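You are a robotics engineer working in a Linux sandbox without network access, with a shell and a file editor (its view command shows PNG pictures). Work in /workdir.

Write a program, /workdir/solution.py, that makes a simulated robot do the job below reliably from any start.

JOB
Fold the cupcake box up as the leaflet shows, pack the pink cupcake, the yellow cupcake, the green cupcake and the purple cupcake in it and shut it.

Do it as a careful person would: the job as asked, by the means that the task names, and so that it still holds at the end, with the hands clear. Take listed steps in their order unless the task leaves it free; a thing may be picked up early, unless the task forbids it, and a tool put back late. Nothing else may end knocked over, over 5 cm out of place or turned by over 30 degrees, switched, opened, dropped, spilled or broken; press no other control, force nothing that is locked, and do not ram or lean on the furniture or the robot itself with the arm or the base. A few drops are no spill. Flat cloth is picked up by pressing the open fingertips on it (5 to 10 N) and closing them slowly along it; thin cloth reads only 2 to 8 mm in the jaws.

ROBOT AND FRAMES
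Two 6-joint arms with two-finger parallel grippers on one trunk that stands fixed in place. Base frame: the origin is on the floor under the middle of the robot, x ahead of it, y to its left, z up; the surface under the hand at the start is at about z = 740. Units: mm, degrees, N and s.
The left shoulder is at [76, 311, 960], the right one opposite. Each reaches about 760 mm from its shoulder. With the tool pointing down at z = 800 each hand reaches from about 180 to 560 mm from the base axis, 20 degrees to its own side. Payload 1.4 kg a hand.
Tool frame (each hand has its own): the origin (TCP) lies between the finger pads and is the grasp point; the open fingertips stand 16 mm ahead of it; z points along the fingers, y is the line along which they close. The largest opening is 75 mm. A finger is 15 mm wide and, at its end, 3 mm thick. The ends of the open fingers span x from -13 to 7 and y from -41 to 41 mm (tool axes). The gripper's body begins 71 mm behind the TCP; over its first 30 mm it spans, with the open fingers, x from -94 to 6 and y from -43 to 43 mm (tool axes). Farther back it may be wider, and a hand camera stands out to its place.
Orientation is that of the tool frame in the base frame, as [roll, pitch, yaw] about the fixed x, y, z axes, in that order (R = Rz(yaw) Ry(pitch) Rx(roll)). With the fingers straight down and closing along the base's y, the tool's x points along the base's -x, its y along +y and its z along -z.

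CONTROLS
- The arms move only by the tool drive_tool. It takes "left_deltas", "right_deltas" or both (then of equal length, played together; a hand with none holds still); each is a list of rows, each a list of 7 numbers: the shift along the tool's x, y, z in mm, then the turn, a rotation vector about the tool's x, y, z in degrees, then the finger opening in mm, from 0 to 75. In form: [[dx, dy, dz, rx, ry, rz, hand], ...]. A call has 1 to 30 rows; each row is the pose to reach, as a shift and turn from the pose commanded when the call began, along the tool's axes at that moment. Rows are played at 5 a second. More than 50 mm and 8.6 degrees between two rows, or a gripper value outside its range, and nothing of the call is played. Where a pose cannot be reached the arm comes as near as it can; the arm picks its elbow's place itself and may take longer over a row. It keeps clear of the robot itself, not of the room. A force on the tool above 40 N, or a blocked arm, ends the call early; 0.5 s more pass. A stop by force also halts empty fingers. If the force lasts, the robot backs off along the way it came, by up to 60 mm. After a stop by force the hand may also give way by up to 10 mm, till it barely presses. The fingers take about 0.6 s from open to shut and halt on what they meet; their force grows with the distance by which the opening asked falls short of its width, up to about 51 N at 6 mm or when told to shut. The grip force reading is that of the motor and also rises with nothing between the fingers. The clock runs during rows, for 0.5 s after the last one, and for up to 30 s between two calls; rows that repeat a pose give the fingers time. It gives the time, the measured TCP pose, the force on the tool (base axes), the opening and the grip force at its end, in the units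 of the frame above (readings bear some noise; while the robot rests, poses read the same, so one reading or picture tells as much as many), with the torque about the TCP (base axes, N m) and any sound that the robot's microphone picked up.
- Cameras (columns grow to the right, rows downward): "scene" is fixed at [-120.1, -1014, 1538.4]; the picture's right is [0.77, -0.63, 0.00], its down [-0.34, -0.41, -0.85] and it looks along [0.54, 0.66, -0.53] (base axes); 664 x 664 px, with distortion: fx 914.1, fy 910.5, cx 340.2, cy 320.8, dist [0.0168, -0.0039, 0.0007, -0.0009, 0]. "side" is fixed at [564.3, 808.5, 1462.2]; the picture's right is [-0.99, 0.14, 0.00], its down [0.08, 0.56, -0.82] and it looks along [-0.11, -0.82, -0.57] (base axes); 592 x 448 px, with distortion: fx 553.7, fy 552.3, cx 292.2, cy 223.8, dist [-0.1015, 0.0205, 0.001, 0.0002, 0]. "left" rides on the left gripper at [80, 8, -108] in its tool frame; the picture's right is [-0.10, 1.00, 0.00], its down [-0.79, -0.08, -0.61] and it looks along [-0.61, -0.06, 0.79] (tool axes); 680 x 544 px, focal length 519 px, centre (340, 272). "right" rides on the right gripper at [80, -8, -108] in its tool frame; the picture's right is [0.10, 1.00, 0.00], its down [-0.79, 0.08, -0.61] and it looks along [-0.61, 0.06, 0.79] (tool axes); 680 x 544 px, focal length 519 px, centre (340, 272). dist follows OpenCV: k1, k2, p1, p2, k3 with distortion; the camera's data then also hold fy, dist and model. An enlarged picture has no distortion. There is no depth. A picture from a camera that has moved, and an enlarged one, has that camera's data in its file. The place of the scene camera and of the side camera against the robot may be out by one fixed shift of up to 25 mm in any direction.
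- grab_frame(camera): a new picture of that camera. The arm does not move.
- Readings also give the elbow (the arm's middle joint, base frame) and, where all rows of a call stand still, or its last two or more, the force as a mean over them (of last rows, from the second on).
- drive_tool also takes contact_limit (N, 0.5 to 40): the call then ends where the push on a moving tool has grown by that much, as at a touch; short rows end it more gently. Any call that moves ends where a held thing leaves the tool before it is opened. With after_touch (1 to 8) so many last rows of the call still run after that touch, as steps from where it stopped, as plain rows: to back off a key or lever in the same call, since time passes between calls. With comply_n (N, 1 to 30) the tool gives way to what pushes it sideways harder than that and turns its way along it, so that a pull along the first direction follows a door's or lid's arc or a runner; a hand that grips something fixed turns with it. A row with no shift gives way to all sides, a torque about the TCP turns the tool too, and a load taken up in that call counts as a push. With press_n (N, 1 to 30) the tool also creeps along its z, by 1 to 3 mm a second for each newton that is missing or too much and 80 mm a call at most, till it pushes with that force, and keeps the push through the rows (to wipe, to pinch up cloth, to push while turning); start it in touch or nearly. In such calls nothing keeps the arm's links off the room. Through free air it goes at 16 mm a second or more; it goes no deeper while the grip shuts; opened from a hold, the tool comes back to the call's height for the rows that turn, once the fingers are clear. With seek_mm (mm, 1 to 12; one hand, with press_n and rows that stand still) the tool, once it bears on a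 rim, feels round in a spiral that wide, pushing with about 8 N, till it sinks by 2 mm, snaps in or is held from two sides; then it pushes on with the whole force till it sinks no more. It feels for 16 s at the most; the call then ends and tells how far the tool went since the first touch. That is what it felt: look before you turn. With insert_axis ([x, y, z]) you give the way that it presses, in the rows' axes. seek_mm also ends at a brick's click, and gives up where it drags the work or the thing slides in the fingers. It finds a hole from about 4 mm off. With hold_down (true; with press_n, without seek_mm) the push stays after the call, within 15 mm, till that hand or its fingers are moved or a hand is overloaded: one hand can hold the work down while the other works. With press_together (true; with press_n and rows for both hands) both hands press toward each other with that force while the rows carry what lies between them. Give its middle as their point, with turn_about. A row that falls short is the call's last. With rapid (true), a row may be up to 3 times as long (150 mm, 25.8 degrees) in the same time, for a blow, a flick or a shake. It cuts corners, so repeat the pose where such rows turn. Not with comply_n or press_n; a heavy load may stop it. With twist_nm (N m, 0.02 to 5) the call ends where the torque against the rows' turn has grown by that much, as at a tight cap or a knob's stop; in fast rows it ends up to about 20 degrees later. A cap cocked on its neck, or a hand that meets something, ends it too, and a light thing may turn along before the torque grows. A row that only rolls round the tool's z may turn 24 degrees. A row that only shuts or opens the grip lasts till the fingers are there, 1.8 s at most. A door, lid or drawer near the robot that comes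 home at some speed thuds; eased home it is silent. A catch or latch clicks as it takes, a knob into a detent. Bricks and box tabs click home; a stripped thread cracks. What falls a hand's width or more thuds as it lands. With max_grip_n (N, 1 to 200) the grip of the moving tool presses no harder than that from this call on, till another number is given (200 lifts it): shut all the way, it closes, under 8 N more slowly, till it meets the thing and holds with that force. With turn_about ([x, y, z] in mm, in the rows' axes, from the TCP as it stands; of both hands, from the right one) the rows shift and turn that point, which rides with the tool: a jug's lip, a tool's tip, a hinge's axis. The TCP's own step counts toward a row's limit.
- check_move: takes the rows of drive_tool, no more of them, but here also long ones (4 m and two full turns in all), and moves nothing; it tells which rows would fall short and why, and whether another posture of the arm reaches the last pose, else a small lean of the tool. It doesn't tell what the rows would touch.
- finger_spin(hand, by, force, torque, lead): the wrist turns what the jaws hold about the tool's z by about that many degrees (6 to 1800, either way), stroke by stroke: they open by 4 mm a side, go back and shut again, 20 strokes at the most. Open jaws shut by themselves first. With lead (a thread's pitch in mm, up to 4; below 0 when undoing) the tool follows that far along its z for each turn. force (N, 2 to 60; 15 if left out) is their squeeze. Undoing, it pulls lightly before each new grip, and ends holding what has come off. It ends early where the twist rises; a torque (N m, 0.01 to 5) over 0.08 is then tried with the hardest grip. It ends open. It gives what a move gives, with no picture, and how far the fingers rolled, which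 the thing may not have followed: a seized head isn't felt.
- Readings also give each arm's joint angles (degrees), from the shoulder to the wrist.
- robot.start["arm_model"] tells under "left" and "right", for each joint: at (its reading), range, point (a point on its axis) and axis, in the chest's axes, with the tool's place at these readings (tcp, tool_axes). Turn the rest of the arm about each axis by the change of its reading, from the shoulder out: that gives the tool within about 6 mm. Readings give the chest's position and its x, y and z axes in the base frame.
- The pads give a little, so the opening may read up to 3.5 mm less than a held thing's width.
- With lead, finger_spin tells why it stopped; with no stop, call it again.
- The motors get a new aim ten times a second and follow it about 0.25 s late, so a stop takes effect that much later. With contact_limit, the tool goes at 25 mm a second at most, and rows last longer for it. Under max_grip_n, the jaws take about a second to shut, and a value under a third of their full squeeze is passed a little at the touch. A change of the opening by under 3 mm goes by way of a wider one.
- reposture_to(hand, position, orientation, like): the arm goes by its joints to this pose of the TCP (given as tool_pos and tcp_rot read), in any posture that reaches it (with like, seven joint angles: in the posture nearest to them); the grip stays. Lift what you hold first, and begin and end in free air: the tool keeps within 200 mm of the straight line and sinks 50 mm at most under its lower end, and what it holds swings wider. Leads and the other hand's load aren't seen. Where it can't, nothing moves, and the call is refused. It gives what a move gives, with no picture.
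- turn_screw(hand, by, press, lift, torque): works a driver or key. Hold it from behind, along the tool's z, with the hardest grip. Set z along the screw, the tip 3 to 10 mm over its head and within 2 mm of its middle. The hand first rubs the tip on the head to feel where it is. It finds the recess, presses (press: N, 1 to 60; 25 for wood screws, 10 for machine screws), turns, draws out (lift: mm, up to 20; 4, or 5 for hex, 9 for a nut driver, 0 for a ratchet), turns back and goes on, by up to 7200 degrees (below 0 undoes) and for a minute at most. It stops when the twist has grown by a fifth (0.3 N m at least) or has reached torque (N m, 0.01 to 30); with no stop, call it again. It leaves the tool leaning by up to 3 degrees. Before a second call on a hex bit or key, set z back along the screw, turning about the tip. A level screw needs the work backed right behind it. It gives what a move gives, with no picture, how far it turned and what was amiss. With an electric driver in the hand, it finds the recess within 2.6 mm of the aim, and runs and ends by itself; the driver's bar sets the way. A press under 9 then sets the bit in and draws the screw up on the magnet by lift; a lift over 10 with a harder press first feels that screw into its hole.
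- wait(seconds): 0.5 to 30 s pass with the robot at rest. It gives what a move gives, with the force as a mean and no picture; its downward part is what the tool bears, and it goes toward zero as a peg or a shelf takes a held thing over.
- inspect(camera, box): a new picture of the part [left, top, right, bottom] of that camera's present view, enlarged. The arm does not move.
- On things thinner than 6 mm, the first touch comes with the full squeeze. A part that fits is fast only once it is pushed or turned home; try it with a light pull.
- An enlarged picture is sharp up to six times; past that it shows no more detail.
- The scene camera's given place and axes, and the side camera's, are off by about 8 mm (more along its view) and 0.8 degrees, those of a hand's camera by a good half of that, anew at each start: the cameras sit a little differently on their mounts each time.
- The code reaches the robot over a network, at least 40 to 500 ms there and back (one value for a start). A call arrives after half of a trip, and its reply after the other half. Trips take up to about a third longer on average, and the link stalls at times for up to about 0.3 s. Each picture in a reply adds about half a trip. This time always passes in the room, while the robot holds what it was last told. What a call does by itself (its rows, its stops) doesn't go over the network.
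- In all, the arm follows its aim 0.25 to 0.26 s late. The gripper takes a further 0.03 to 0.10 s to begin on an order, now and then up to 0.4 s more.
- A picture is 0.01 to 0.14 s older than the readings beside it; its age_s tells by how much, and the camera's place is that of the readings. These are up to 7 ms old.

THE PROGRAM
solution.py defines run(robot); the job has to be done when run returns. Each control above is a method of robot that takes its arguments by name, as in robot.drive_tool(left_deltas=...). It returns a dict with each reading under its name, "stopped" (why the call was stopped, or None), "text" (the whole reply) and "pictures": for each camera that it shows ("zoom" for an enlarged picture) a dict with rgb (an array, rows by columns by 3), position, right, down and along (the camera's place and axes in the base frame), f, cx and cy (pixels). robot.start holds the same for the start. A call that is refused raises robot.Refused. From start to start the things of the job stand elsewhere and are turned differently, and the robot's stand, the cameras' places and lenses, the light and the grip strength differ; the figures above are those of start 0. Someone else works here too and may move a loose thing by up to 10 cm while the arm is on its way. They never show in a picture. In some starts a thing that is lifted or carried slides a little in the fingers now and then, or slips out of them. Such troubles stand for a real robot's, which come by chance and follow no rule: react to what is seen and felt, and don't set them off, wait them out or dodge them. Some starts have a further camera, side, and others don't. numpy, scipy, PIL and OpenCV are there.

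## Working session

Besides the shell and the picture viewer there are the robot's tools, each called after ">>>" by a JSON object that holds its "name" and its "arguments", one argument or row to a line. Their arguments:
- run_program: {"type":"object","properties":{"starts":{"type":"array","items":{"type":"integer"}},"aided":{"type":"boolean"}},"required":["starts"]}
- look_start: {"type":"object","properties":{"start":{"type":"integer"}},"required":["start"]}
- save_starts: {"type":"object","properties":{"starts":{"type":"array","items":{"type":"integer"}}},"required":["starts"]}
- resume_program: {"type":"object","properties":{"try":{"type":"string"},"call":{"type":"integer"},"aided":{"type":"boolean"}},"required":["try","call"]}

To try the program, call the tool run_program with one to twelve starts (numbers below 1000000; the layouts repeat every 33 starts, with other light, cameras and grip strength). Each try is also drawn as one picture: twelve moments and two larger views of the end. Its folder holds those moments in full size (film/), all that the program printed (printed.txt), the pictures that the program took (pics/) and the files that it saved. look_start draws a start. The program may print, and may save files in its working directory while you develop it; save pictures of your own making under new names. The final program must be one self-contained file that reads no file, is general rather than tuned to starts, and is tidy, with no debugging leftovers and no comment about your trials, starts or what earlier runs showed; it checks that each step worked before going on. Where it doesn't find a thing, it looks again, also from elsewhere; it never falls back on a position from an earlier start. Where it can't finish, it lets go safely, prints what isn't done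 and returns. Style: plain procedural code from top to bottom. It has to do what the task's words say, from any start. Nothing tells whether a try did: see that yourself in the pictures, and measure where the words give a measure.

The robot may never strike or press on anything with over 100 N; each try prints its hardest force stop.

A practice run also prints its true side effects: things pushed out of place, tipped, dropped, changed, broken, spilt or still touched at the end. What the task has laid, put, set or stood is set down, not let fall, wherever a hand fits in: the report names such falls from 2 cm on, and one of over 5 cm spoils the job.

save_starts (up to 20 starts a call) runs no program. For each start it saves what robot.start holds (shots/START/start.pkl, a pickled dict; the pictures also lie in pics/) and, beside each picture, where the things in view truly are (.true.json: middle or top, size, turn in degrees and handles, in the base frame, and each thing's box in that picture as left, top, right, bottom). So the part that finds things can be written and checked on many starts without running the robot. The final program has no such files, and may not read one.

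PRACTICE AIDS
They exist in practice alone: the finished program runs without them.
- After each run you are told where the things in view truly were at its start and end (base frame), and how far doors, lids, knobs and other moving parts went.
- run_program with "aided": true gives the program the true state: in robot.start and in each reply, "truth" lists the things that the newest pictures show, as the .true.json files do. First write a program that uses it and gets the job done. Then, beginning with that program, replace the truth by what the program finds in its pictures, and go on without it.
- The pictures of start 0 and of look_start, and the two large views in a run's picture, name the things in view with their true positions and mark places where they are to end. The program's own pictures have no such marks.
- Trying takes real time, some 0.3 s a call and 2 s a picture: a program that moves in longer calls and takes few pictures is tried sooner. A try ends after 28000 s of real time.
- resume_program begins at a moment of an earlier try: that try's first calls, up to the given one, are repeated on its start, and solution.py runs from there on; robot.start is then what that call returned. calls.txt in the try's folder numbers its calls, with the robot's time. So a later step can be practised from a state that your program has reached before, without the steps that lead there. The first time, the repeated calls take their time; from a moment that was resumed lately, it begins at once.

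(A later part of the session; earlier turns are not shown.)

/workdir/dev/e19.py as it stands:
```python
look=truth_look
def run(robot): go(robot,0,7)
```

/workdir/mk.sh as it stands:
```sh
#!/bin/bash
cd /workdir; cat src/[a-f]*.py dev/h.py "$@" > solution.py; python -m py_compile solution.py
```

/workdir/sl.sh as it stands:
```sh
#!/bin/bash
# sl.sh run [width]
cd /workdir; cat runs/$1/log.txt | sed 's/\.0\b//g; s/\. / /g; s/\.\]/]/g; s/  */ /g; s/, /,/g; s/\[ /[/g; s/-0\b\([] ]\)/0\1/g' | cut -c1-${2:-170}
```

```bash
cd /workdir && cat src/e_plan.py src/b_box.py; cat ss.sh
```

```text
# ---------------------------------------------------------------- choosing where and how to work

# A motion is a list of phases, a phase a list of steps, all in the frame of the box's base.
# A task is a list of the motions that one hand could do, or two such lists: the worker's and the helper's.

BOX = {"place": None, "angles": {}, "clicks": 0, "aside": set(), "goal": np.zeros(3), "shunned": [], "forked": None, "over": {}, "upright": set()}


def stacked(motions):
    rows = [[s for phase in motion for s in phase] for motion in motions]
    return [np.array([[s[i] for s in row] for row in rows]) for i in range(4)] + [sum(map(len, motions[0][:5]))]


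def room_around(balls, cakes=None):
    """How far an arm's balls are from the table, the things that stand about and the cupcakes."""
    height = balls[..., 2] - TABLE_Z
    room = np.minimum(height, map_value("tall", balls) + 0.4 * height - 20.0)
    for cake in CAKES.values() if cakes is None else cakes:
        room = np.minimum(room, np.linalg.norm(balls - cake - UP * CAKE, axis=-1) - CAKE)
    return room - RADII


def ease(hand, stack, B, cakes=None):
    """For each motion, how far it stays from all that limits the arm, and the balls of the arm along it."""
    T, force = B @ stack[0], stack[2] @ B[:3, :3].T
    q = joints_at(hand, T)
    margin = np.minimum(q - LOW, HIGH - q).min((-1, -2))
    margin = np.minimum(margin, (q[..., 2].min(-1) - 26.0) / 2)
    balls = np.zeros((len(q), 2 * q.shape[1], len(RADII), 3))
    near = margin > 0
    if near.any():
        q, bend = q[near], give(hand, (T[near], stack[1][near], force[near], stack[3][near]))
        lead = np.linalg.norm((chain(hand, q + bend)[0] - chain(hand, q)[0])[..., :3, 3], axis=-1).max(-1)
        support = np.where(force[near][..., 2] < -6.5, map_value("table", tip_of(T[near])), 99.0).min(-1)
        q = np.concatenate([q, q + bend - ARM[hand]["offsets"]], 1)
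        balls[near] = arm_balls(hand, q)
        room = room_around(balls[near][:, :T.shape[1]], cakes)
        strain = np.abs(bend).max((-1, -2))
        margins = [joint_margin(hand, q).min(-1), room.min((-1, -2)), 4.0 * (15.0 - strain), (116.0 - lead) / 2, support - 12.0]
        margin[near] = np.min(margins, axis=0).clip(max=16.0) - 0.1 * strain
    return margin, balls[:, np.arange(balls.shape[1]) % T.shape[1] < stack[4]]


def best_way(stacks, B, workers):
    """The margin, the worker and the motion of each hand that suit a task best with the box at B."""
    best = (-99.0, None, None)
    for worker in workers:
        margin, balls = ease(worker, stacks[0], B)
        if len(stacks) == 1 or margin.max() <= max(best[0], 0.0):
            best = max(best, (margin.max() - 50.0 * (len(stacks) - 1), worker, [margin.argmax()]), key=lambda way: way[0])
            continue
        other, other_balls = ease(OTHER[worker], stacks[1], B)
        for i in np.argsort(-margin)[:6]:
            for j in np.argsort(-other):
                if min(margin[i], other[j]) <= max(best[0], 0.0):
                    break
                gap = arms_gap(balls[i], other_balls[j]) / 3.0 - 10.0
                best = max(best, (min(margin[i], other[j], gap), worker, [i, j]), key=lambda way: way[0])
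    return best


def box_points(angles, names=PANELS):
    return np.vstack([apply(folded(name, angles), PANELS[name]["outline"]) for name in names])


def laid(points, places):
    """Where points of the box lie on the table, for each of these places."""
    spots = (points[:, 0] + 1j * points[:, 1]) * np.exp(1j * np.radians(places[..., 2:])) + places[..., :1] + 1j * places[..., 1:2]
    return np.stack([spots.real, spots.imag], -1)


def off_the_robot(*states):
    """A test of places: whether the box, in each of these states, keeps off the robot's shoulder plate."""
    points = np.vstack([apply(move, box_points(angles)) for move, angles in states])
    return lambda places: laid(points[points[:, 2] > 75.0], places)[..., 0].min(-1, initial=999.0) > 192.0


def box_room(places, resting=np.zeros((0, 3))):
    """For each place, how far the box is from other things, and it and the resting points from the table's edge."""
    outline = np.vstack([box_points(BOX["angles"]), [[x, y, 0] for x in (-72, 0, 72) for y in range(-50, 100, 40)],
                         apply(folded("lid", BOX["angles"]), [[x, y, 0] for x in (-72, 0, 72) for y in range(150, 300, 40)])])
    points = laid(outline, places)
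    reach = 570.0 - np.hypot(places[..., 0] - 60.0, np.abs(places[..., 1]) - 300.0)
    clear = map_value("tall", points)
    for cake in (spot for colour, spot in CAKES.items() if not packed(colour)):
        clear = np.minimum(clear, np.hypot(points[..., 0] - cake[0], points[..., 1] - cake[1]) - CAKE)
    return np.min([clear.min(-1) - 15.0, (points[..., 0] - 130.0 - 55.0 * (outline[:, 2] > 80.0)).min(-1), reach,
                   map_value("table", laid(np.vstack([resting, [[-30, -20, 0], [30, -20, 0], [0, 110, 0]]]), places)).min(-1) - 10.0], axis=0)


GRID_CORNER, GRID_STEP = np.array([240.0, -480.0, 0.0]), np.array([40.0, 40.0, 15.0])
GRID = np.indices((11, 22, 24)).transpose(1, 2, 3, 0) * GRID_STEP + GRID_CORNER


def way_length(a, b):
    return np.linalg.norm((b - a) * [1, 1, 3], axis=-1)


def way_to(goal, room):
    """The places through which the box can slide to the goal, with one corner at most; None if there is no way."""
    here = BOX["place"]

    def free(a, b, shares):
        cells = (a[..., None, :] + (b - a)[..., None, :] * shares[:, None] - GRID_CORNER) / GRID_STEP
        cells[..., 2] %= 24
        return ndimage.map_coordinates(room, np.moveaxis(cells, -1, 0), order=1, mode="nearest").min(-1)

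    least = min(free(here, here, np.zeros(1)) - 2.0, 0.0)
    corners = np.vstack([here, GRID[room[..., :24] > 0]])
    corners[:, 2] = here[2] + wrap(corners[:, 2] - here[2])
    goals = np.column_stack([np.tile(goal[:2], (len(corners), 1)), corners[:, 2] + wrap(goal[2] - corners[:, 2])])
    shares = np.linspace(0.0, 1.0, 13)
    good = np.minimum(free(here, corners, shares), free(corners, goals, shares)) >= least
    if not good.any():
        return None
    i = np.where(good, way_length(here, corners) + way_length(corners, goals) + 100.0 * (np.arange(len(good)) > 0), np.inf).argmin()
    return [corners[i], goals[i]][int(i == 0):]


def best_place(tasks, resting, suits=()):
    """The merit of the best place, a near one where each of these tasks is easy, and the way there; None if there is none."""
    here = BOX["place"]
    stacks = [[stacked(motions) for motions in task] for task in tasks]
    room = box_room(GRID).clip(max=30.0)
    room = np.concatenate([room, room[..., :1]], -1)
    places = np.vstack([here, GRID[box_room(GRID, resting) > 0]])
    places[:, 2] = here[2] + wrap(places[:, 2] - here[2])
    costs = way_length(here, places) / 120.0 + 2.0
    costs[0] = 0.0 if box_room(here, resting) > -10 else 50.0
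    for place in BOX["shunned"]:
        costs += 12.0 * (way_length(np.column_stack([places[:, :2], place[2] + wrap(places[:, 2] - place[2])]), place) < 70.0)
    if not walls_to_hold():
        costs[1:] += np.maximum(np.linalg.norm(places[1:, :2] - WORK[:2], axis=1) - 80.0, 0.0) / 15.0
        costs += np.maximum(np.abs(places[:, 2] - here[2]) - 8.0, 0.0) ** 0.5
    for test in suits:
        costs += 50.0 * ~test(places)
    best = (-30.0, None)
    for i in np.argsort(costs):
        if 12.0 - costs[i] < best[0]:
            break
        merit = 12.0
        for stack in stacks:
            if merit - costs[i] > best[0] and merit > 0:
                merit = min(merit, best_way(stack, place_pose(places[i]), SIDE)[0])
        if merit > 2.0 and merit - costs[i] > best[0]:
            way = way_to(places[i], room) if i else []
            best = best if way is None else (merit - costs[i], way)
    return best


def cost_of(task):
    """How hard a task is with the box where it is, or a short way off."""
    stacks = [stacked(motions) for motions in task]
    shifts = np.array([[0, 0, 0], [0, 0, 30], [0, 0, -30], [0, 0, 60], [0, 0, -60]])
    places = [BOX["place"]] + [np.r_[WORK[:2], BOX["place"][2]] + change for change in shifts]
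    return next((i for i, place in enumerate(places) if best_way(stacks, place_pose(place), SIDE)[0] > 4.0), len(places))


def prepare(task, workers=SIDE):
    """The worker and the motions, in the robot's frame, for a task with the box where it is."""
    B = place_pose(BOX["place"])
    margin, worker, chosen = best_way([stacked(motions) for motions in task], B, workers)
    log("   way", worker, [int(i) for i in chosen or []], "margin %.0f" % margin)
    if margin < 0:
        raise Trouble("the box is out of reach")
    return (worker, *([moved(B, phase) for phase in motions[i]] for motions, i in zip(task, chosen)))


# ---------------------------------------------------------------- the box

CARD = 3.0


def box_panels():
    """Each panel's parent, a point of its crease, the way out from the crease and its outline, as it lies flat."""
    def symmetric(half):
        return half + [(-x, y) for x, y in half[::-1]]

    panels = {
        "base": (None, (0, 0), X, symmetric([(76.5, -81.5), (76.5, 81.5)])),
        "front": ("base", (0, -81.5), -Y, symmetric([(74.1, -134.7), (74.1, -81.5)])),
        "rim": ("front", (0, -134.7), -Y, symmetric([(74.1, -141.4), (74.1, -134.7)])),
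        "inner": ("rim", (0, -141.4), -Y, symmetric([(24, -193.7), (26, -196.7), (58, -196.7), (60, -193.7),
                                                     (71.2, -193.7), (74.1, -141.4)])),
        "back": ("base", (0, 81.5), Y, symmetric([(74.1, 81.5), (74.1, 134.8)])),
        "lid": ("back", (0, 134.8), Y, symmetric([(72, 134.8), (72, 288)])),
        "flap": ("lid", (0, 288), Y, symmetric([(67.8, 288), (55.9, 333.5)]))}
    ear = [(80, 78), (128.1, 78), (128.1, 119), (118.3, 138.7), (80, 138.7)]
    wing = [(72, 140.8), (82, 143.2), (91, 149.4), (99.6, 159.2), (108.2, 172), (117.5, 190), (117.5, 264), (72, 282)]
    for name, s in (("right", 1), ("left", -1)):
        def mirrored(outline, t=1):
            return [(s * x, t * y) for x, y in outline][::s * t]

        panels[name + " side"] = ("base", (s * 76.5, 0), s * X, mirrored([(76.5, -78), (130, -78), (130, 78), (76.5, 78)]))
        panels[name + " front ear"] = (name + " side", (s * 104, -78), -Y, mirrored(ear, -1))
        panels[name + " back ear"] = (name + " side", (s * 104, 78), Y, mirrored(ear))
        panels[name + " wing"] = ("lid", (s * 72, 227), s * X, mirrored(wing))
    return {name: {"parent": parent, "crease": np.array([*point, CARD / 2]), "out": out, "axis": np.cross(out, UP),
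                   "outline": np.array([(x, y, CARD / 2) for x, y in outline])}
            for name, (parent, point, out, outline) in panels.items()}


PANELS = box_panels()
CREASES = [name for name in PANELS if name != "base"]
SIDES = ("left side", "right side")


def place_pose(place):
    """The pose of the box's base for a place (x, y, turn) on the table."""
    return pose(rot(UP * place[2]), [place[0], place[1], TABLE_Z])


def folded(name, angles):
    """The pose that takes a panel from lying flat to where these crease angles put it."""
    panel = PANELS[name]
    if panel["parent"] is None:
        return np.eye(4)
    return folded(panel["parent"], angles) @ turn(panel["crease"], panel["axis"] * angles.get(name, 0.0))
#!/bin/bash
# short log: ss.sh run from-mark
cd /workdir; ./sl.sh $1 400 | sed -n "/MARK ${2:-1}/,\$p" | python3 -c "
import sys,re
skip=False
for l in sys.stdin:
    l=l.rstrip()
    if l.startswith(' place'): skip='[[' in l; print(' >'+l.split('->')[1].rsplit(' ',1)[0],end=''); continue
    if l.startswith('=='): print(); print(l[3:].replace('_task','').replace(chr(39),''),end=''); pend=[]; continue
    if l.startswith(' carried'): pend=[]; print(' c'+l[8:].split(' for')[0],end=''); continue
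    if l.startswith(('TROUBLE','FAILED','MARK')): print(' !'+l[:70],end=''); continue
    m=re.findall(r'\b[a-zA-Z]+=-?\d+',l)
    if l.startswith(' felt'): print(l,end='')
    if m and l.startswith(('work','left','look','alone','over','tuck','press')): print(' '+l[0]+l[3]+':'+','.join(m),end='')
print()"
```

```bash
cd /workdir && ./mk.sh dev/e19.py
```

```text
(no output)
```

>>> {"name": "run_program", "arguments": {
  "starts": [0,1,5,4,11,7,13],
  "aided": true
}}

```text
start 0: the program ran to its end; ended at 1672 s after 651 calls; force stops 2, the hardest at 40 N; side effects: none; picture: runs/084_start0/film.png
truly, at the start (base frame, mm): cupcake box middle [473.0, -168.0, 741.0], turned -163.0 degrees; pink cupcake middle [511.0, 173.0, 761.0], turned -126.0 degrees; cupcake box inside top [473.0, -170.0, 743.0], turned -163.0 degrees; yellow cupcake middle [498.0, 83.0, 761.0], turned -34.0 degrees; green cupcake middle [591.0, 31.0, 761.0], turned -16.0 degrees; purple cupcake middle [621.0, 151.0, 761.0], turned -171.0 degrees; cupcake box right front ear middle [343.0, -94.0, 741.0], turned to -0.0 degrees (shut 90.0, open 0.0); cupcake box right side middle [374.0, -198.0, 741.0], turned to -0.0 degrees (shut 90.0, open 0.0); cupcake box front wall middle [442.0, -64.0, 741.0], turned to -0.0 degrees (shut 90.0, open 0.0); cupcake box wall top middle [433.0, -36.0, 741.0], turned to -0.0 degrees (shut 90.0, open 0.0); cupcake box inner wall middle [425.0, -8.0, 741.0], turned to -0.0 degrees (shut 90.0, open 0.0); cupcake box right back ear middle [405.0, -301.0, 741.0], turned to 0.0 degrees (shut 90.0, open 0.0); cupcake box back wall middle [504.0, -272.0, 741.0], turned to -0.0 degrees (shut 90.0, open 0.0); cupcake box left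 front ear middle [541.0, -36.0, 741.0], turned to -0.0 degrees (shut 90.0, open 0.0); cupcake box left side middle [572.0, -139.0, 741.0], turned to -0.0 degrees (shut 90.0, open 0.0); cupcake box right lid wing middle [445.0, -400.0, 741.0], turned to 0.0 degrees (shut 90.0, open 0.0)
truly, at the end (base frame, mm): cupcake box middle [420.0, -200.0, 743.0], turned -56.0 degrees; pink cupcake middle [585.0, 298.0, 761.0], turned -126.0 degrees; cupcake box inside top [422.0, -199.0, 744.0], turned -56.0 degrees; yellow cupcake middle [364.0, 295.0, 761.0], turned -85.0 degrees; green cupcake middle [582.0, 215.0, 761.0], turned 43.0 degrees; purple cupcake middle [498.0, 293.0, 761.0], turned -112.0 degrees; cupcake box right front ear middle [381.0, -295.0, 775.0], turned to 77.2 degrees (shut 90.0, open 0.0); cupcake box right side middle [467.0, -270.0, 768.0], turned to 72.9 degrees (shut 90.0, open 0.0); cupcake box wall top middle [305.0, -277.0, 742.0], turned to 0.0 degrees (shut 90.0, open 0.0); cupcake box inner wall middle [281.0, -293.0, 742.0], turned to 0.1 degrees (shut 90.0, open 0.0); cupcake box front wall middle [330.0, -260.0, 742.0], turned to 0.6 degrees (shut 90.0, open 0.0); cupcake box left front ear middle [284.0, -188.0, 768.0], turned to -17.9 degrees (shut 90.0, open 0.0); cupcake box left side middle [377.0, -137.0, 769.0], turned to 89.2 degrees (shut 90.0, open 0.0); cupcake box right back ear middle [559.0, -216.0, 768.0], turned to -12.3 degrees (shut 90.0, open 0.0); cupcake box back wall middle [510.0, -140.0, 743.0], turned to -3.3 degrees (shut 90.0, open 0.0); cupcake box left back ear middle [460.0, -70.0, 771.0], turned to -17.7 degrees (shut 90.0, open 0.0)
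truly, parts that move: cupcake box right front ear turns from 90 (shut) to 0 (open) degrees: -0 at the start, -37.5 to 130.1 on the way, 77.2 at the end; cupcake box right side turns from 90 (shut) to 0 (open) degrees: -0 at the start, -0.1 to 150.9 on the way, 72.9 at the end; cupcake box front wall turns from 90 (shut) to 0 (open) degrees: -0 at the start, -0.1 to 10.6 on the way, 0.6 at the end; cupcake box wall top turns from 90 (shut) to 0 (open) degrees: -0 at the start, -0.8 to 0.1 on the way, 0 at the end; cupcake box inner wall turns from 90 (shut) to 0 (open) degrees: -0 at the start, -0 to 0.3 on the way, 0.1 at the end; cupcake box right back ear turns from 90 (shut) to 0 (open) degrees: 0 at the start, -37.9 to 1.4 on the way, -12.3 at the end; cupcake box back wall turns from 90 (shut) to 0 (open) degrees: -0 at the start, -20.7 to 20 on the way, -3.3 at the end; cupcake box left front ear turns from 90 (shut) to 0 (open) degrees: -0 at the start, -40 to 0.8 on the way, -17.9 at the end
Trying again: an arm was held up: stopped in row 14 (left hand): the force on the tool passed its limit at 40 N (the readings are from after the stop); the commanded pose is now the measured one
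Trying again: an arm was held up: stopped in row 12 (right hand): the force on the tool passed its limit at 40 N (the readings are from after the stop); the commanded pose is now the measured one

start 1: the program ran to its end; ended at 2447 s after 946 calls; force stops 1, the hardest at 40 N; side effects: none; picture: runs/084_start1/film.png
truly, at the start (base frame, mm): cupcake box middle [524.0, -277.0, 741.0], turned 143.0 degrees; pink cupcake middle [457.0, -34.0, 761.0], turned -40.0 degrees; cupcake box inside top [523.0, -279.0, 743.0], turned 143.0 degrees; yellow cupcake middle [528.0, -52.0, 761.0], turned -82.0 degrees; green cupcake middle [622.0, 226.0, 761.0], turned 130.0 degrees; purple cupcake middle [637.0, 50.0, 761.0], turned 148.0 degrees; cupcake box right side middle [441.0, -215.0, 741.0], turned to -0.0 degrees (shut 90.0, open 0.0); cupcake box right back ear middle [377.0, -302.0, 741.0], turned to 0.0 degrees (shut 90.0, open 0.0); cupcake box right front ear middle [506.0, -130.0, 741.0], turned to -0.0 degrees (shut 90.0, open 0.0); cupcake box right lid wing middle [321.0, -393.0, 741.0], turned to 0.0 degrees (shut 90.0, open 0.0); cupcake box back wall middle [459.0, -364.0, 741.0], turned to -0.0 degrees (shut 90.0, open 0.0); cupcake box front wall middle [589.0, -191.0, 741.0], turned to -0.0 degrees (shut 90.0, open 0.0); cupcake box lid middle [397.0, -446.0, 741.0], turned to 0.0 degrees (shut 90.0, open 0.0); cupcake box wall top middle [607.0, -167.0, 741.0], turned to -0.0 degrees (shut 90.0, open 0.0); cupcake box inner wall middle [625.0, -143.0, 741.0], turned to -0.0 degrees (shut 90.0, open 0.0)
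truly, at the end (base frame, mm): cupcake box middle [405.0, -17.0, 741.0], turned 150.0 degrees; pink cupcake middle [418.0, -62.0, 764.0], turned 52.0 degrees; green cupcake middle [399.0, 22.0, 764.0], turned 103.0 degrees; purple cupcake middle [444.0, -13.0, 764.0], turned -47.0 degrees; cupcake box left back ear middle [406.0, -108.0, 768.0], turned to 89.5 degrees (shut 90.0, open 0.0); cupcake box back wall middle [364.0, -88.0, 768.0], turned to 87.8 degrees (shut 90.0, open 0.0); cupcake box right back ear middle [325.0, -61.0, 767.0], turned to 89.5 degrees (shut 90.0, open 0.0); cupcake box lid middle [401.0, -23.0, 791.0], turned to 94.7 degrees (shut 90.0, open 0.0); cupcake box left lid wing middle [464.0, -56.0, 771.0], turned to 93.1 degrees (shut 90.0, open 0.0); cupcake box left side middle [471.0, -54.0, 768.0], turned to 90.9 degrees (shut 90.0, open 0.0); cupcake box right front ear middle [403.0, 75.0, 767.0], turned to 89.6 degrees (shut 90.0, open 0.0); cupcake box wall top middle [444.0, 52.0, 795.0], turned to 88.9 degrees (shut 90.0, open 0.0); cupcake box right lid wing middle [340.0, 15.0, 771.0], turned to 90.9 degrees (shut 90.0, open 0.0); cupcake box right side middle [339.0, 21.0, 768.0], turned to 91.4 degrees (shut 90.0, open 0.0)
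truly, parts that move: cupcake box right side turns from 90 (shut) to 0 (open) degrees: -0 at the start, -0 to 155.2 on the way, 91.4 at the end; cupcake box right back ear turns from 90 (shut) to 0 (open) degrees: 0 at the start, -52.9 to 151.8 on the way, 89.5 at the end; cupcake box right front ear turns from 90 (shut) to 0 (open) degrees: -0 at the start, -52.6 to 151 on the way, 89.6 at the end; cupcake box right lid wing turns from 90 (shut) to 0 (open) degrees: 0 at the start, -0.1 to 158.1 on the way, 90.9 at the end; cupcake box back wall turns from 90 (shut) to 0 (open) degrees: -0 at the start, -3.3 to 90.5 on the way, 87.8 at the end; cupcake box front wall turns from 90 (shut) to 0 (open) degrees: -0 at the start, -3.1 to 90.5 on the way, 89.5 at the end; cupcake box lid turns from 90 (shut) to 0 (open) degrees: 0 at the start, -1.3 to 94.7 on the way, 94.7 at the end; cupcake box wall top turns from 90 (shut) to 0 (open) degrees: -0 at the start, -0.2 to 94.8 on the way, 88.9 at the end
Trying again: an arm was held up: stopped in row 20 (right hand): the held thing left the tool; the commanded pose is now the measured one
Trying again: an arm was held up: stopped in row 3 (right hand): the force on the tool passed its limit at 40 N (the readings are from after the stop); the commanded pose is now the measured one

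start 5: the program ran to its end; ended at 1215 s after 476 calls; force stops 0; side effects: none; picture: runs/084_start5/film.png
truly, at the start (base frame, mm): cupcake box middle [370.0, -254.0, 741.0], turned 121.0 degrees; pink cupcake middle [360.0, 31.0, 761.0], turned 31.0 degrees; cupcake box inside top [368.0, -255.0, 743.0], turned 121.0 degrees; yellow cupcake middle [566.0, 182.0, 761.0], turned 70.0 degrees; green cupcake middle [521.0, 47.0, 761.0], turned -130.0 degrees; purple cupcake middle [704.0, -49.0, 761.0], turned 96.0 degrees; cupcake box right side middle [316.0, -166.0, 741.0], turned to -0.0 degrees (shut 90.0, open 0.0); cupcake box right back ear middle [224.0, -222.0, 741.0], turned to 0.0 degrees (shut 90.0, open 0.0); cupcake box back wall middle [277.0, -311.0, 741.0], turned to -0.0 degrees (shut 90.0, open 0.0); cupcake box right front ear middle [408.0, -110.0, 741.0], turned to -0.0 degrees (shut 90.0, open 0.0); cupcake box front wall middle [462.0, -198.0, 741.0], turned to -0.0 degrees (shut 90.0, open 0.0); cupcake box right lid wing middle [138.0, -287.0, 741.0], turned to 0.0 degrees (shut 90.0, open 0.0); cupcake box wall top middle [488.0, -182.0, 741.0], turned to -0.0 degrees (shut 90.0, open 0.0); cupcake box lid middle [189.0, -364.0, 741.0], turned to 0.0 degrees (shut 90.0, open 0.0); cupcake box left side middle [424.0, -342.0, 741.0], turned to -0.0 degrees (shut 90.0, open 0.0); cupcake box left back ear middle [332.0, -398.0, 741.0], turned to 0.0 degrees (shut 90.0, open 0.0)
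truly, at the end (base frame, mm): cupcake box middle [429.0, -109.0, 743.0], turned 140.0 degrees; pink cupcake middle [495.0, 220.0, 761.0], turned 31.0 degrees; cupcake box inside top [428.0, -111.0, 744.0], turned 140.0 degrees; yellow cupcake middle [569.0, 281.0, 761.0], turned 80.0 degrees; green cupcake middle [572.0, 202.0, 761.0], turned -159.0 degrees; purple cupcake middle [579.0, 124.0, 761.0], turned 96.0 degrees; cupcake box lid flap middle [231.0, -347.0, 750.0], turned to 0.0 degrees (shut 90.0, open 0.0); cupcake box lid middle [294.0, -272.0, 747.0], turned to -1.5 degrees (shut 90.0, open 0.0); cupcake box left lid wing middle [363.0, -333.0, 748.0], turned to 0.9 degrees (shut 90.0, open 0.0); cupcake box right lid wing middle [221.0, -215.0, 748.0], turned to 0.8 degrees (shut 90.0, open 0.0); cupcake box left back ear middle [417.0, -211.0, 774.0], turned to 77.1 degrees (shut 90.0, open 0.0); cupcake box right back ear middle [295.0, -137.0, 767.0], turned to -11.7 degrees (shut 90.0, open 0.0); cupcake box back wall middle [360.0, -193.0, 743.0], turned to 4.2 degrees (shut 90.0, open 0.0); leaflet middle [467.0, -527.0, 873.0], turned -145.0 degrees; cupcake box right side middle [368.0, -59.0, 769.0], turned to 83.4 degrees (shut 90.0, open 0.0); cupcake box left side middle [493.0, -163.0, 768.0], turned to 74.9 degrees (shut 90.0, open 0.0)
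truly, parts that move: cupcake box right side turns from 90 (shut) to 0 (open) degrees: -0 at the start, -0.1 to 148.4 on the way, 83.4 at the end; cupcake box right back ear turns from 90 (shut) to 0 (open) degrees: 0 at the start, -27.9 to 0.2 on the way, -11.7 at the end; cupcake box back wall turns from 90 (shut) to 0 (open) degrees: -0 at the start, -0 to 19.4 on the way, 4.2 at the end; cupcake box right front ear turns from 90 (shut) to 0 (open) degrees: -0 at the start, -27.8 to 0.2 on the way, -12.7 at the end; cupcake box front wall turns from 90 (shut) to 0 (open) degrees: -0 at the start, -17 to 1.5 on the way, -3.1 at the end; cupcake box right lid wing turns from 90 (shut) to 0 (open) degrees: 0 at the start, 0 to 1.4 on the way, 0.8 at the end; cupcake box wall top turns from 90 (shut) to 0 (open) degrees: -0 at the start, -0.2 to 5.5 on the way, 1.3 at the end; cupcake box lid turns from 90 (shut) to 0 (open) degrees: 0 at the start, -2.2 to 0 on the way, -1.5 at the end

start 4: the program ran to its end; ended at 873 s after 328 calls; force stops 0; side effects: cake box on the floor; picture: runs/084_start4/film.png
truly, at the start (base frame, mm): cupcake box middle [532.0, -214.0, 741.0], turned 167.0 degrees; pink cupcake middle [487.0, 117.0, 761.0], turned 62.0 degrees; cupcake box inside top [532.0, -215.0, 743.0], turned 167.0 degrees; yellow cupcake middle [640.0, 244.0, 761.0], turned 156.0 degrees; green cupcake middle [624.0, 85.0, 761.0], turned 104.0 degrees; purple cupcake middle [463.0, 33.0, 761.0], turned 130.0 degrees; cupcake box right front ear middle [455.0, -86.0, 741.0], turned to -0.0 degrees (shut 90.0, open 0.0); cupcake box right side middle [432.0, -191.0, 741.0], turned to -0.0 degrees (shut 90.0, open 0.0); cupcake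 box right back ear middle [408.0, -296.0, 741.0], turned to 0.0 degrees (shut 90.0, open 0.0); cupcake box inner wall middle [569.0, -50.0, 741.0], turned to -0.0 degrees (shut 90.0, open 0.0); cupcake box wall top middle [563.0, -79.0, 741.0], turned to -0.0 degrees (shut 90.0, open 0.0); cupcake box front wall middle [556.0, -108.0, 741.0], turned to -0.0 degrees (shut 90.0, open 0.0); cupcake box back wall middle [509.0, -319.0, 741.0], turned to -0.0 degrees (shut 90.0, open 0.0); cupcake box right lid wing middle [395.0, -403.0, 741.0], turned to 0.0 degrees (shut 90.0, open 0.0)
truly, at the end (base frame, mm): cupcake box middle [257.0, -295.0, 93.0], turned -66.0 degrees; pink cupcake middle [488.0, 341.0, 761.0], turned 11.0 degrees; cupcake box inside top [255.0, -296.0, 94.0], turned -66.0 degrees; yellow cupcake middle [557.0, 344.0, 761.0], turned 156.0 degrees; green cupcake middle [580.0, 264.0, 761.0], turned 115.0 degrees; purple cupcake middle [509.0, 261.0, 761.0], turned 60.0 degrees
truly, parts that move: cupcake box right front ear turns from 90 (shut) to 0 (open) degrees: -0 at the start, -38.7 to 147.3 on the way, 87.8 at the end; cupcake box right side turns from 90 (shut) to 0 (open) degrees: -0 at the start, -0.1 to 151.3 on the way, 88.6 at the end; cupcake box right back ear turns from 90 (shut) to 0 (open) degrees: 0 at the start, -39.1 to 2 on the way, -17.8 at the end; cupcake box inner wall turns from 90 (shut) to 0 (open) degrees: -0 at the start, -0 to 1 on the way, 0.9 at the end; cupcake box wall top turns from 90 (shut) to 0 (open) degrees: -0 at the start, -0 to 2.1 on the way, 1.3 at the end; cupcake box front wall turns from 90 (shut) to 0 (open) degrees: -0 at the start, -3.9 to 1.9 on the way, -0 at the end; cupcake box back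 wall turns from 90 (shut) to 0 (open) degrees: -0 at the start, -2.6 to 15.8 on the way, -0.4 at the end; cupcake box right lid wing turns from 90 (shut) to 0 (open) degrees: 0 at the start, 0 to 1.4 on the way, 1 at the end

start 11: the program ran to its end; ended at 1150 s after 447 calls; force stops 0; side effects: none; picture: runs/084_start11/film.png
truly, at the start (base frame, mm): cupcake box middle [463.0, -190.0, 741.0], turned -46.0 degrees; pink cupcake middle [566.0, 160.0, 761.0], turned -176.0 degrees; cupcake box inside top [464.0, -188.0, 743.0], turned -46.0 degrees; yellow cupcake middle [456.0, 47.0, 761.0], turned -109.0 degrees; green cupcake middle [460.0, 240.0, 761.0], turned 98.0 degrees; purple cupcake middle [745.0, 196.0, 761.0], turned 23.0 degrees; cupcake box left front ear middle [314.0, -189.0, 741.0], turned to -0.0 degrees (shut 90.0, open 0.0); cupcake box left side middle [392.0, -115.0, 741.0], turned to -0.0 degrees (shut 90.0, open 0.0); cupcake box left back ear middle [470.0, -41.0, 741.0], turned to 0.0 degrees (shut 90.0, open 0.0); cupcake box left lid wing middle [555.0, 25.0, 741.0], turned to 0.0 degrees (shut 90.0, open 0.0); cupcake box front wall middle [385.0, -264.0, 741.0], turned to -0.0 degrees (shut 90.0, open 0.0); cupcake box wall top middle [363.0, -285.0, 741.0], turned to -0.0 degrees (shut 90.0, open 0.0); cupcake box inner wall middle [342.0, -305.0, 741.0], turned to 0.0 degrees (shut 90.0, open 0.0); cupcake box back wall middle [542.0, -115.0, 741.0], turned to -0.0 degrees (shut 90.0, open 0.0); cupcake box lid middle [616.0, -44.0, 741.0], turned to 0.0 degrees (shut 90.0, open 0.0); cupcake box lid flap middle [688.0, 24.0, 741.0], turned to 0.0 degrees (shut 90.0, open 0.0)
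truly, at the end (base frame, mm): cupcake box middle [378.0, -203.0, 744.0], turned -50.0 degrees; pink cupcake middle [348.0, 264.0, 761.0], turned -15.0 degrees; cupcake box inside top [380.0, -202.0, 746.0], turned -50.0 degrees; yellow cupcake middle [428.0, 261.0, 761.0], turned -80.0 degrees; green cupcake middle [586.0, 278.0, 761.0], turned 138.0 degrees; purple cupcake middle [513.0, 285.0, 761.0], turned 53.0 degrees; cupcake box right front ear middle [352.0, -300.0, 775.0], turned to 83.5 degrees (shut 90.0, open 0.0); cupcake box left front ear middle [241.0, -207.0, 767.0], turned to -18.9 degrees (shut 90.0, open 0.0); cupcake box inner wall middle [251.0, -312.0, 745.0], turned to -0.0 degrees (shut 90.0, open 0.0); cupcake box wall top middle [273.0, -293.0, 743.0], turned to 0.4 degrees (shut 90.0, open 0.0); cupcake box front wall middle [296.0, -273.0, 742.0], turned to 4.0 degrees (shut 90.0, open 0.0); cupcake box left side middle [328.0, -145.0, 771.0], turned to 90.0 degrees (shut 90.0, open 0.0); cupcake box right side middle [433.0, -268.0, 770.0], turned to 72.6 degrees (shut 90.0, open 0.0); cupcake box left back ear middle [402.0, -69.0, 774.0], turned to -19.0 degrees (shut 90.0, open 0.0); cupcake box right back ear middle [519.0, -205.0, 771.0], turned to -16.1 degrees (shut 90.0, open 0.0); cupcake box back wall middle [461.0, -133.0, 744.0], turned to -8.1 degrees (shut 90.0, open 0.0)
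truly, parts that move: cupcake box left front ear turns from 90 (shut) to 0 (open) degrees: -0 at the start, -42.8 to 0.6 on the way, -18.9 at the end; cupcake box left side turns from 90 (shut) to 0 (open) degrees: -0 at the start, -0 to 152.5 on the way, 90 at the end; cupcake box left back ear turns from 90 (shut) to 0 (open) degrees: 0 at the start, -43.2 to 0.2 on the way, -19 at the end; cupcake box left lid wing turns from 90 (shut) to 0 (open) degrees: 0 at the start, 0 to 1.4 on the way, 0.8 at the end; cupcake box front wall turns from 90 (shut) to 0 (open) degrees: -0 at the start, -0 to 15.5 on the way, 4 at the end; cupcake box wall top turns from 90 (shut) to 0 (open) degrees: -0 at the start, -0.1 to 0.5 on the way, 0.4 at the end; cupcake box inner wall turns from 90 (shut) to 0 (open) degrees: 0 at the start, 0 to 0 on the way, -0 at the end; cupcake box back wall turns from 90 (shut) to 0 (open) degrees: -0 at the start, -33.8 to 20.9 on the way, -8.1 at the end

start 7: the program ran to its end; ended at 2256 s after 968 calls; force stops 0; side effects: none; picture: runs/084_start7/film.png
truly, at the start (base frame, mm): cupcake box middle [436.0, -179.0, 741.0], turned -175.0 degrees; pink cupcake middle [341.0, 163.0, 761.0], turned 137.0 degrees; cupcake box inside top [436.0, -180.0, 743.0], turned -175.0 degrees; yellow cupcake middle [513.0, 73.0, 761.0], turned 49.0 degrees; green cupcake middle [424.0, 92.0, 761.0], turned 57.0 degrees; purple cupcake middle [460.0, 274.0, 761.0], turned -17.0 degrees; cupcake box right front ear middle [323.0, -81.0, 741.0], turned to -0.0 degrees (shut 90.0, open 0.0); cupcake box right side middle [333.0, -188.0, 741.0], turned to -0.0 degrees (shut 90.0, open 0.0); cupcake box front wall middle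 [426.0, -71.0, 741.0], turned to -0.0 degrees (shut 90.0, open 0.0); cupcake box wall top middle [423.0, -41.0, 741.0], turned to -0.0 degrees (shut 90.0, open 0.0); cupcake box right back ear middle [343.0, -295.0, 741.0], turned to 0.0 degrees (shut 90.0, open 0.0); cupcake box inner wall middle [420.0, -12.0, 741.0], turned to -0.0 degrees (shut 90.0, open 0.0); cupcake box back wall middle [446.0, -287.0, 741.0], turned to -0.0 degrees (shut 90.0, open 0.0); cupcake box left front ear middle [528.0, -62.0, 741.0], turned to -0.0 degrees (shut 90.0, open 0.0); cupcake box left side middle [539.0, -169.0, 741.0], turned to -0.0 degrees (shut 90.0, open 0.0); cupcake box right lid wing middle [364.0, -401.0, 741.0], turned to 0.0 degrees (shut 90.0, open 0.0)
truly, at the end (base frame, mm): cupcake box middle [411.0, -33.0, 741.0], turned 151.0 degrees; pink cupcake middle [449.0, -26.0, 764.0], turned -11.0 degrees; cupcake box inside top [411.0, -34.0, 743.0], turned 151.0 degrees; yellow cupcake middle [420.0, -86.0, 764.0], turned 112.0 degrees; green cupcake middle [368.0, -52.0, 764.0], turned 98.0 degrees; purple cupcake middle [404.0, 1.0, 764.0], turned -14.0 degrees; cupcake box back wall middle [371.0, -105.0, 768.0], turned to 87.8 degrees (shut 90.0, open 0.0); cupcake box right back ear middle [332.0, -79.0, 767.0], turned to 89.5 degrees (shut 90.0, open 0.0); cupcake box left back ear middle [414.0, -124.0, 767.0], turned to 89.5 degrees (shut 90.0, open 0.0); cupcake box lid middle [408.0, -39.0, 791.0], turned to 94.6 degrees (shut 90.0, open 0.0); cupcake box right front ear middle [409.0, 58.0, 767.0], turned to 89.6 degrees (shut 90.0, open 0.0); cupcake box right lid wing middle [348.0, -3.0, 771.0], turned to 94.6 degrees (shut 90.0, open 0.0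)
truly, parts that move: cupcake box right front ear turns from 90 (shut) to 0 (open) degrees: -0 at the start, -39.3 to 151.4 on the way, 89.6 at the end; cupcake box right side turns from 90 (shut) to 0 (open) degrees: -0 at the start, -0 to 151.4 on the way, 91.2 at the end; cupcake box front wall turns from 90 (shut) to 0 (open) degrees: -0 at the start, -2.7 to 90.5 on the way, 89.5 at the end; cupcake box wall top turns from 90 (shut) to 0 (open) degrees: -0 at the start, -0.2 to 96.4 on the way, 88.5 at the end; cupcake box right back ear turns from 90 (shut) to 0 (open) degrees: 0 at the start, -39.7 to 151.9 on the way, 89.5 at the end; cupcake box inner wall turns from 90 (shut) to 0 (open) degrees: -0 at the start, -0 to 109.3 on the way, 90.7 at the end; cupcake box back wall turns from 90 (shut) to 0 (open) degrees: -0 at the start, -10 to 90.5 on the way, 87.8 at the end; cupcake box left front ear turns from 90 (shut) to 0 (open) degrees: -0 at the start, -24.8 to 151.9 on the way, 89.6 at the end

start 13: the program ran to its end; ended at 2205 s after 888 calls; force stops 0; side effects: none; picture: runs/084_start13/film.png
truly, at the start (base frame, mm): cupcake box middle [327.0, -137.0, 741.0], turned 161.0 degrees; pink cupcake middle [248.0, 98.0, 761.0], turned 2.0 degrees; cupcake box inside top [326.0, -139.0, 743.0], turned 161.0 degrees; yellow cupcake middle [375.0, 232.0, 761.0], turned -94.0 degrees; green cupcake middle [290.0, 171.0, 761.0], turned 24.0 degrees; purple cupcake middle [385.0, 315.0, 761.0], turned -157.0 degrees; cupcake box front wall middle [361.0, -34.0, 741.0], turned to -0.0 degrees (shut 90.0, open 0.0); cupcake box right side middle [229.0, -104.0, 741.0], turned to -0.0 degrees (shut 90.0, open 0.0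); cupcake box wall top middle [371.0, -6.0, 741.0], turned to -0.0 degrees (shut 90.0, open 0.0); cupcake box right front ear middle [263.0, -2.0, 741.0], turned to -0.0 degrees (shut 90.0, open 0.0); cupcake box left side middle [425.0, -170.0, 741.0], turned to -0.0 degrees (shut 90.0, open 0.0); cupcake box back wall middle [292.0, -240.0, 741.0], turned to -0.0 degrees (shut 90.0, open 0.0); cupcake box inner wall middle [380.0, 22.0, 741.0], turned to -0.0 degrees (shut 90.0, open 0.0); cupcake box left front ear middle [459.0, -68.0, 741.0], turned to -0.0 degrees (shut 90.0, open 0.0); cupcake box right back ear middle [195.0, -206.0, 741.0], turned to 0.0 degrees (shut 90.0, open 0.0); cupcake box left back ear middle [390.0, -272.0, 741.0], turned to 0.0 degrees (shut 90.0, open 0.0)
truly, at the end (base frame, mm): cupcake box middle [398.0, -74.0, 741.0], turned 167.0 degrees; pink cupcake middle [357.0, -101.0, 764.0], turned 114.0 degrees; cupcake box inside top [398.0, -75.0, 743.0], turned 167.0 degrees; purple cupcake middle [422.0, -119.0, 764.0], turned 156.0 degrees; cupcake box right back ear middle [335.0, -140.0, 767.0], turned to 89.5 degrees (shut 90.0, open 0.0); cupcake box back wall middle [380.0, -154.0, 768.0], turned to 87.7 degrees (shut 90.0, open 0.0); cupcake box lid middle [397.0, -81.0, 794.0], turned to 92.5 degrees (shut 90.0, open 0.0); cupcake box left back ear middle [426.0, -161.0, 767.0], turned to 89.5 degrees (shut 90.0, open 0.0); cupcake box right lid wing middle [330.0, -62.0, 774.0], turned to 97.3 degrees (shut 90.0, open 0.0); cupcake box right side middle [324.0, -57.0, 768.0], turned to 91.4 degrees (shut 90.0, open 0.0); cupcake box right front ear middle [370.0, 13.0, 767.0], turned to 89.6 degrees (shut 90.0, open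 0.0); cupcake box wall top middle [416.0, 3.0, 794.0], turned to 91.2 degrees (shut 90.0, open 0.0); cupcake box front wall middle [417.0, 6.0, 768.0], turned to 89.5 degrees (shut 90.0, open 0.0); cupcake box left lid wing middle [467.0, -93.0, 774.0], turned to 92.2 degrees (shut 90.0, open 0.0); cupcake box lid flap middle [414.0, -5.0, 772.0], turned to 87.2 degrees (shut 90.0, open 0.0); cupcake box inner wall middle [415.0, -1.0, 768.0], turned to 88.1 degrees (shut 90.0, open 0.0)
truly, parts that move: cupcake box front wall turns from 90 (shut) to 0 (open) degrees: -0 at the start, -3.8 to 90 on the way, 89.5 at the end; cupcake box right side turns from 90 (shut) to 0 (open) degrees: -0 at the start, -0.1 to 151.3 on the way, 91.4 at the end; cupcake box wall top turns from 90 (shut) to 0 (open) degrees: -0 at the start, -0.2 to 96.6 on the way, 91.2 at the end; cupcake box right front ear turns from 90 (shut) to 0 (open) degrees: -0 at the start, -38.8 to 151.3 on the way, 89.6 at the end; cupcake box left side turns from 90 (shut) to 0 (open) degrees: -0 at the start, -0.1 to 156.3 on the way, 91.4 at the end; cupcake box back wall turns from 90 (shut) to 0 (open) degrees: -0 at the start, -0 to 90.5 on the way, 87.7 at the end; cupcake box inner wall turns from 90 (shut) to 0 (open) degrees: -0 at the start, -0 to 108.1 on the way, 88.1 at the end; cupcake box left front ear turns from 90 (shut) to 0 (open) degrees: -0 at the start, -55.6 to 153.3 on the way, 89.6 at the end
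Trying again: the box cannot be moved that way
Trying again: the box cannot be moved that way
```

```bash
cd /workdir && for s in 0 5 11; do echo "#### $s"; ./ss.sh 084_start$s 2 | cut -c1-260; done; echo "#### 4"; ./sl.sh 084_start4 230 | tail -22
```

```text
#### 0
 !MARK 2 call 396 t975 {'drive_tool': (260,747),'grab_frame': (74,74),'i
ear (right front ear,155) t975 > [[400,-200,-45]] lt:ls=90 c 1 [397 -203 -46] wk:rfe=124,rs=66,F=11,L=-3,P=9 lt:rfe=75,rs=72,F=0,L=1,P=1 lk:rbe=-13,B=-1
ear (right front ear,155) t1061 > [[400,-200,-45]] lt:ls=90 c 1 [397 -195 -46] wk:rfe=129,F=6,B=-20,L=12 lt:rfe=77,F=0,B=-4,L=3
ear (right front ear,155) t1137 > [[400,-200,-45]] lt:ls=90 c 1 [398 -197 -46] wk:rfe=126,rs=73,F=6,B=-20,L=13 lt:rfe=77,F=0,B=-3,L=3
ear (right front ear,155) t1213 > [[400,-200,-45]] lt:ls=90 c 1 [399 -198 -45] wk:rfe=126,rs=72,F=5,B=-19,L=13 lt:rfe=77,F=0,B=-3,L=3
ear (right front ear,155) t1289 > [[400,-200,-45]] wk:B=-5 lt:ls=90 c 1 [401 -197 -46] wk:rfe=126,rs=72,F=5,B=-19,L=13 lt:rfe=77,F=0,B=-3,L=2
ear (right front ear,155) t1365 > [[400,-200,-45]] lt:ls=90 c 1 [399 -198 -46] wk:rfe=127,F=5,B=-18,L=13 lt:rfe=77,F=1,B=-3,L=2
ear (right front ear,155) t1441 > [[400,-200,-45]] wk:B=-5 lt:ls=90 c 1 [399 -198 -46] wk:rfe=126,rs=72,F=5,B=-18,L=13 lt:rfe=77,rs=73,F=0,B=-3,L=2
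ear (right front ear,155) t1517 > [[400,-200,-45]] wk:B=-5 lt:ls=90 c 1 [400 -199 -46] wk:rfe=126,F=6,B=-20,L=13 lt:rfe=77,F=0,B=-3,L=2
ear (right front ear,155) t1593 > [[400,-200,-45]] lt:ls=90 c 1 [401 -198 -46] wk:rfe=127,F=5,B=-19,L=12 lt:rfe=77,F=1,B=-3,L=2 !FAILED turn the ears in it did not work in 9 tries !MARK end call 651 t1670 {'drive_tool': (434,1142),'grab_frame': (110,9
#### 5
 !MARK 2 call 293 t668 {'drive_tool': (183,465),'grab_frame': (62,55),'i
ear (left back ear,155) t668 > [] wk:F=-6,T=2,ls=81,lbe=128,I=3 lt:F=0,T=0,lbe=77,I=0
ear (left back ear,155) t734 > [] wk:B=5,F=-16,T=3,ls=75,lbe=129,I=6 lt:F=-1,T=0,lbe=77,I=0
ear (left back ear,155) t787 > [] wk:rbe=-3,F=-16,T=3,ls=72,lbe=126,I=5 lt:rbe=-12,B=4,F=-2,T=1,ls=74,lbe=77,I=1
ear (left back ear,155) t843 > [[400,-120,150]] lt:rs=88 c 1 [402 -118 151] wk:rs=86,F=-7,T=4,lbe=126 lt:F=0,T=1,lbe=77 lk:F=-3
ear (left back ear,155) t916 > [] wk:F=-10,T=5,lbe=127,I=2 lt:F=0,T=1,lbe=77 lk:F=-3
ear (left back ear,155) t972 > [] wk:F=-7,T=4,lbe=124 lt:F=0,T=1,lbe=77 lk:F=-3
ear (left back ear,155) t1028 > [[400,-120,150]] lt:rs=88 c 1 [404 -119 150] wk:F=-9,T=5,lbe=127 lt:F=0,T=1,lbe=77 lk:F=-3
ear (left back ear,155) t1100 > [] wk:rs=84,F=-6,T=3,ls=74,lbe=125 lt:F=0,T=1,lbe=77 lk:F=-3
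ear (left back ear,155) t1156 > [] wk:F=-7,T=4,ls=73,lbe=125 lt:F=0,T=1,ls=75,lbe=77 lk:F=-3 !FAILED turn the ears in it did not work in 9 tries !MARK end call 476 t1214 {'drive_tool': (313,864),'grab_frame': (84,75)
#### 11
 !MARK 2 call 244 t568 {'drive_tool': (151,366),'grab_frame': (53,44),'i
ear (right front ear,155) t568 > [] wk:F=8,L=-3,P=7,rfe=130,rs=77 lt:F=1,B=0,L=0,P=1,rfe=78,rs=74 lk:rbe=-17
ear (right front ear,155) t634 > [[400,-200,-45]] lt:ls=90 c 1 [399 -196 -46] wk:F=12,L=-3,P=10,rfe=135,rs=76 lt:F=1,L=2,P=2,rfe=81,rs=74 lk:B=-3
ear (right front ear,155) t708 > [] wk:F=14,L=-2,P=12,rfe=139,rs=80 lt:F=1,L=3,P=1,rfe=84,rs=74
ear (right front ear,155) t769 > [] wk:F=10,B=-30,L=15,P=4,rfe=134,rs=76 lt:F=1,B=-7,L=5,P=1,rfe=84,rs=73
ear (right front ear,155) t824 > [[400,-200,-45]] lt:ls=90 c 1 [402 -197 -46] wk:F=14,L=4,P=10,rfe=137,rs=77 lt:F=1,P=1,rfe=84,rs=73
ear (right front ear,155) t898 > [] wk:F=15,L=3,P=11,rfe=138,rs=78 lt:F=4,L=5,P=1,rfe=84,rs=73
ear (right front ear,155) t959 > [] wk:F=12,B=-34,L=17,P=5,rfe=137,rs=77 lt:F=3,B=-9,L=7,P=1,rfe=84,rs=73
ear (right front ear,155) t1015 > [[400,-200,-45]] wk:ls=94 lt:ls=90 c 1 [397 -197 -46] wk:F=16,L=5,P=11,rfe=139,rs=79 lt:F=4,P=1,rfe=84,rs=73 lk:B=-8
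ear (right front ear,155) t1088 > [] wk:F=16,L=5,P=11,rfe=139,rs=79 lt:F=4,P=2,rfe=84,rs=73 !FAILED turn the ears in it did not work in 9 tries !MARK end call 447 t1149 {'drive_tool': (297,836),'grab_frame': (77,63)
#### 4
take t827 r [-85 119 35] e [0 -1 2] F [1 1 -1] w2 box(500,-276,744,-13 t2) ls=92 
work t840 r [-68 123 37] e [-13 5 5] F [-1 0 0] w2 l [-264 -78 -1] e [-11 -4 -7] F [2 0 -6] w0 box(358,-131,741,-160 t1) ls=88 lbe=9 
left t856 r [-63 136 76] e [1 0 -2] F [0 0 1] w30 box(318,-181,661,-118 t45) rs=89 ls=87 lbe=-2 
 ODD ['heard: thud']
Traceback (most recent call last):
 File "solution.py",line 1979,in go
 D['t0']=D.get('t',0); f(robot)
 ~^^^^^^^
 File "solution.py",line 1853,in fold_ears
 stand_up(robot,ears.pop(0),86,turn_ear)
 ~~~~~~~~^^^^^^^^^^^^^^^^^^^^^^^^^^^^^^^^^^^^
 File "solution.py",line 1759,in stand_up
 persist(robot,9,lambda: BOX["angles"][name] >= target,act,name)
 ~~~~~~~^^^^^^^^^^^^^^^^^^^^^^^^^^^^^^^^^^^^^^^^^^^^^^^^^^^^^^^^^^^^
 File "solution.py",line 1699,in persist
 look(robot)
 ~~~~^^^^^^^
 File "solution.py",line 1959,in truth_look
 if TH['cupcake box']['centre'][2]<700 or D['t']-D.get('t0',0)>D.get('limit',1300): raise RuntimeError('cut off')
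 ^^^^^^^^^^^^^^^^^^^^^^^^^^^^^
RuntimeError: cut off
```

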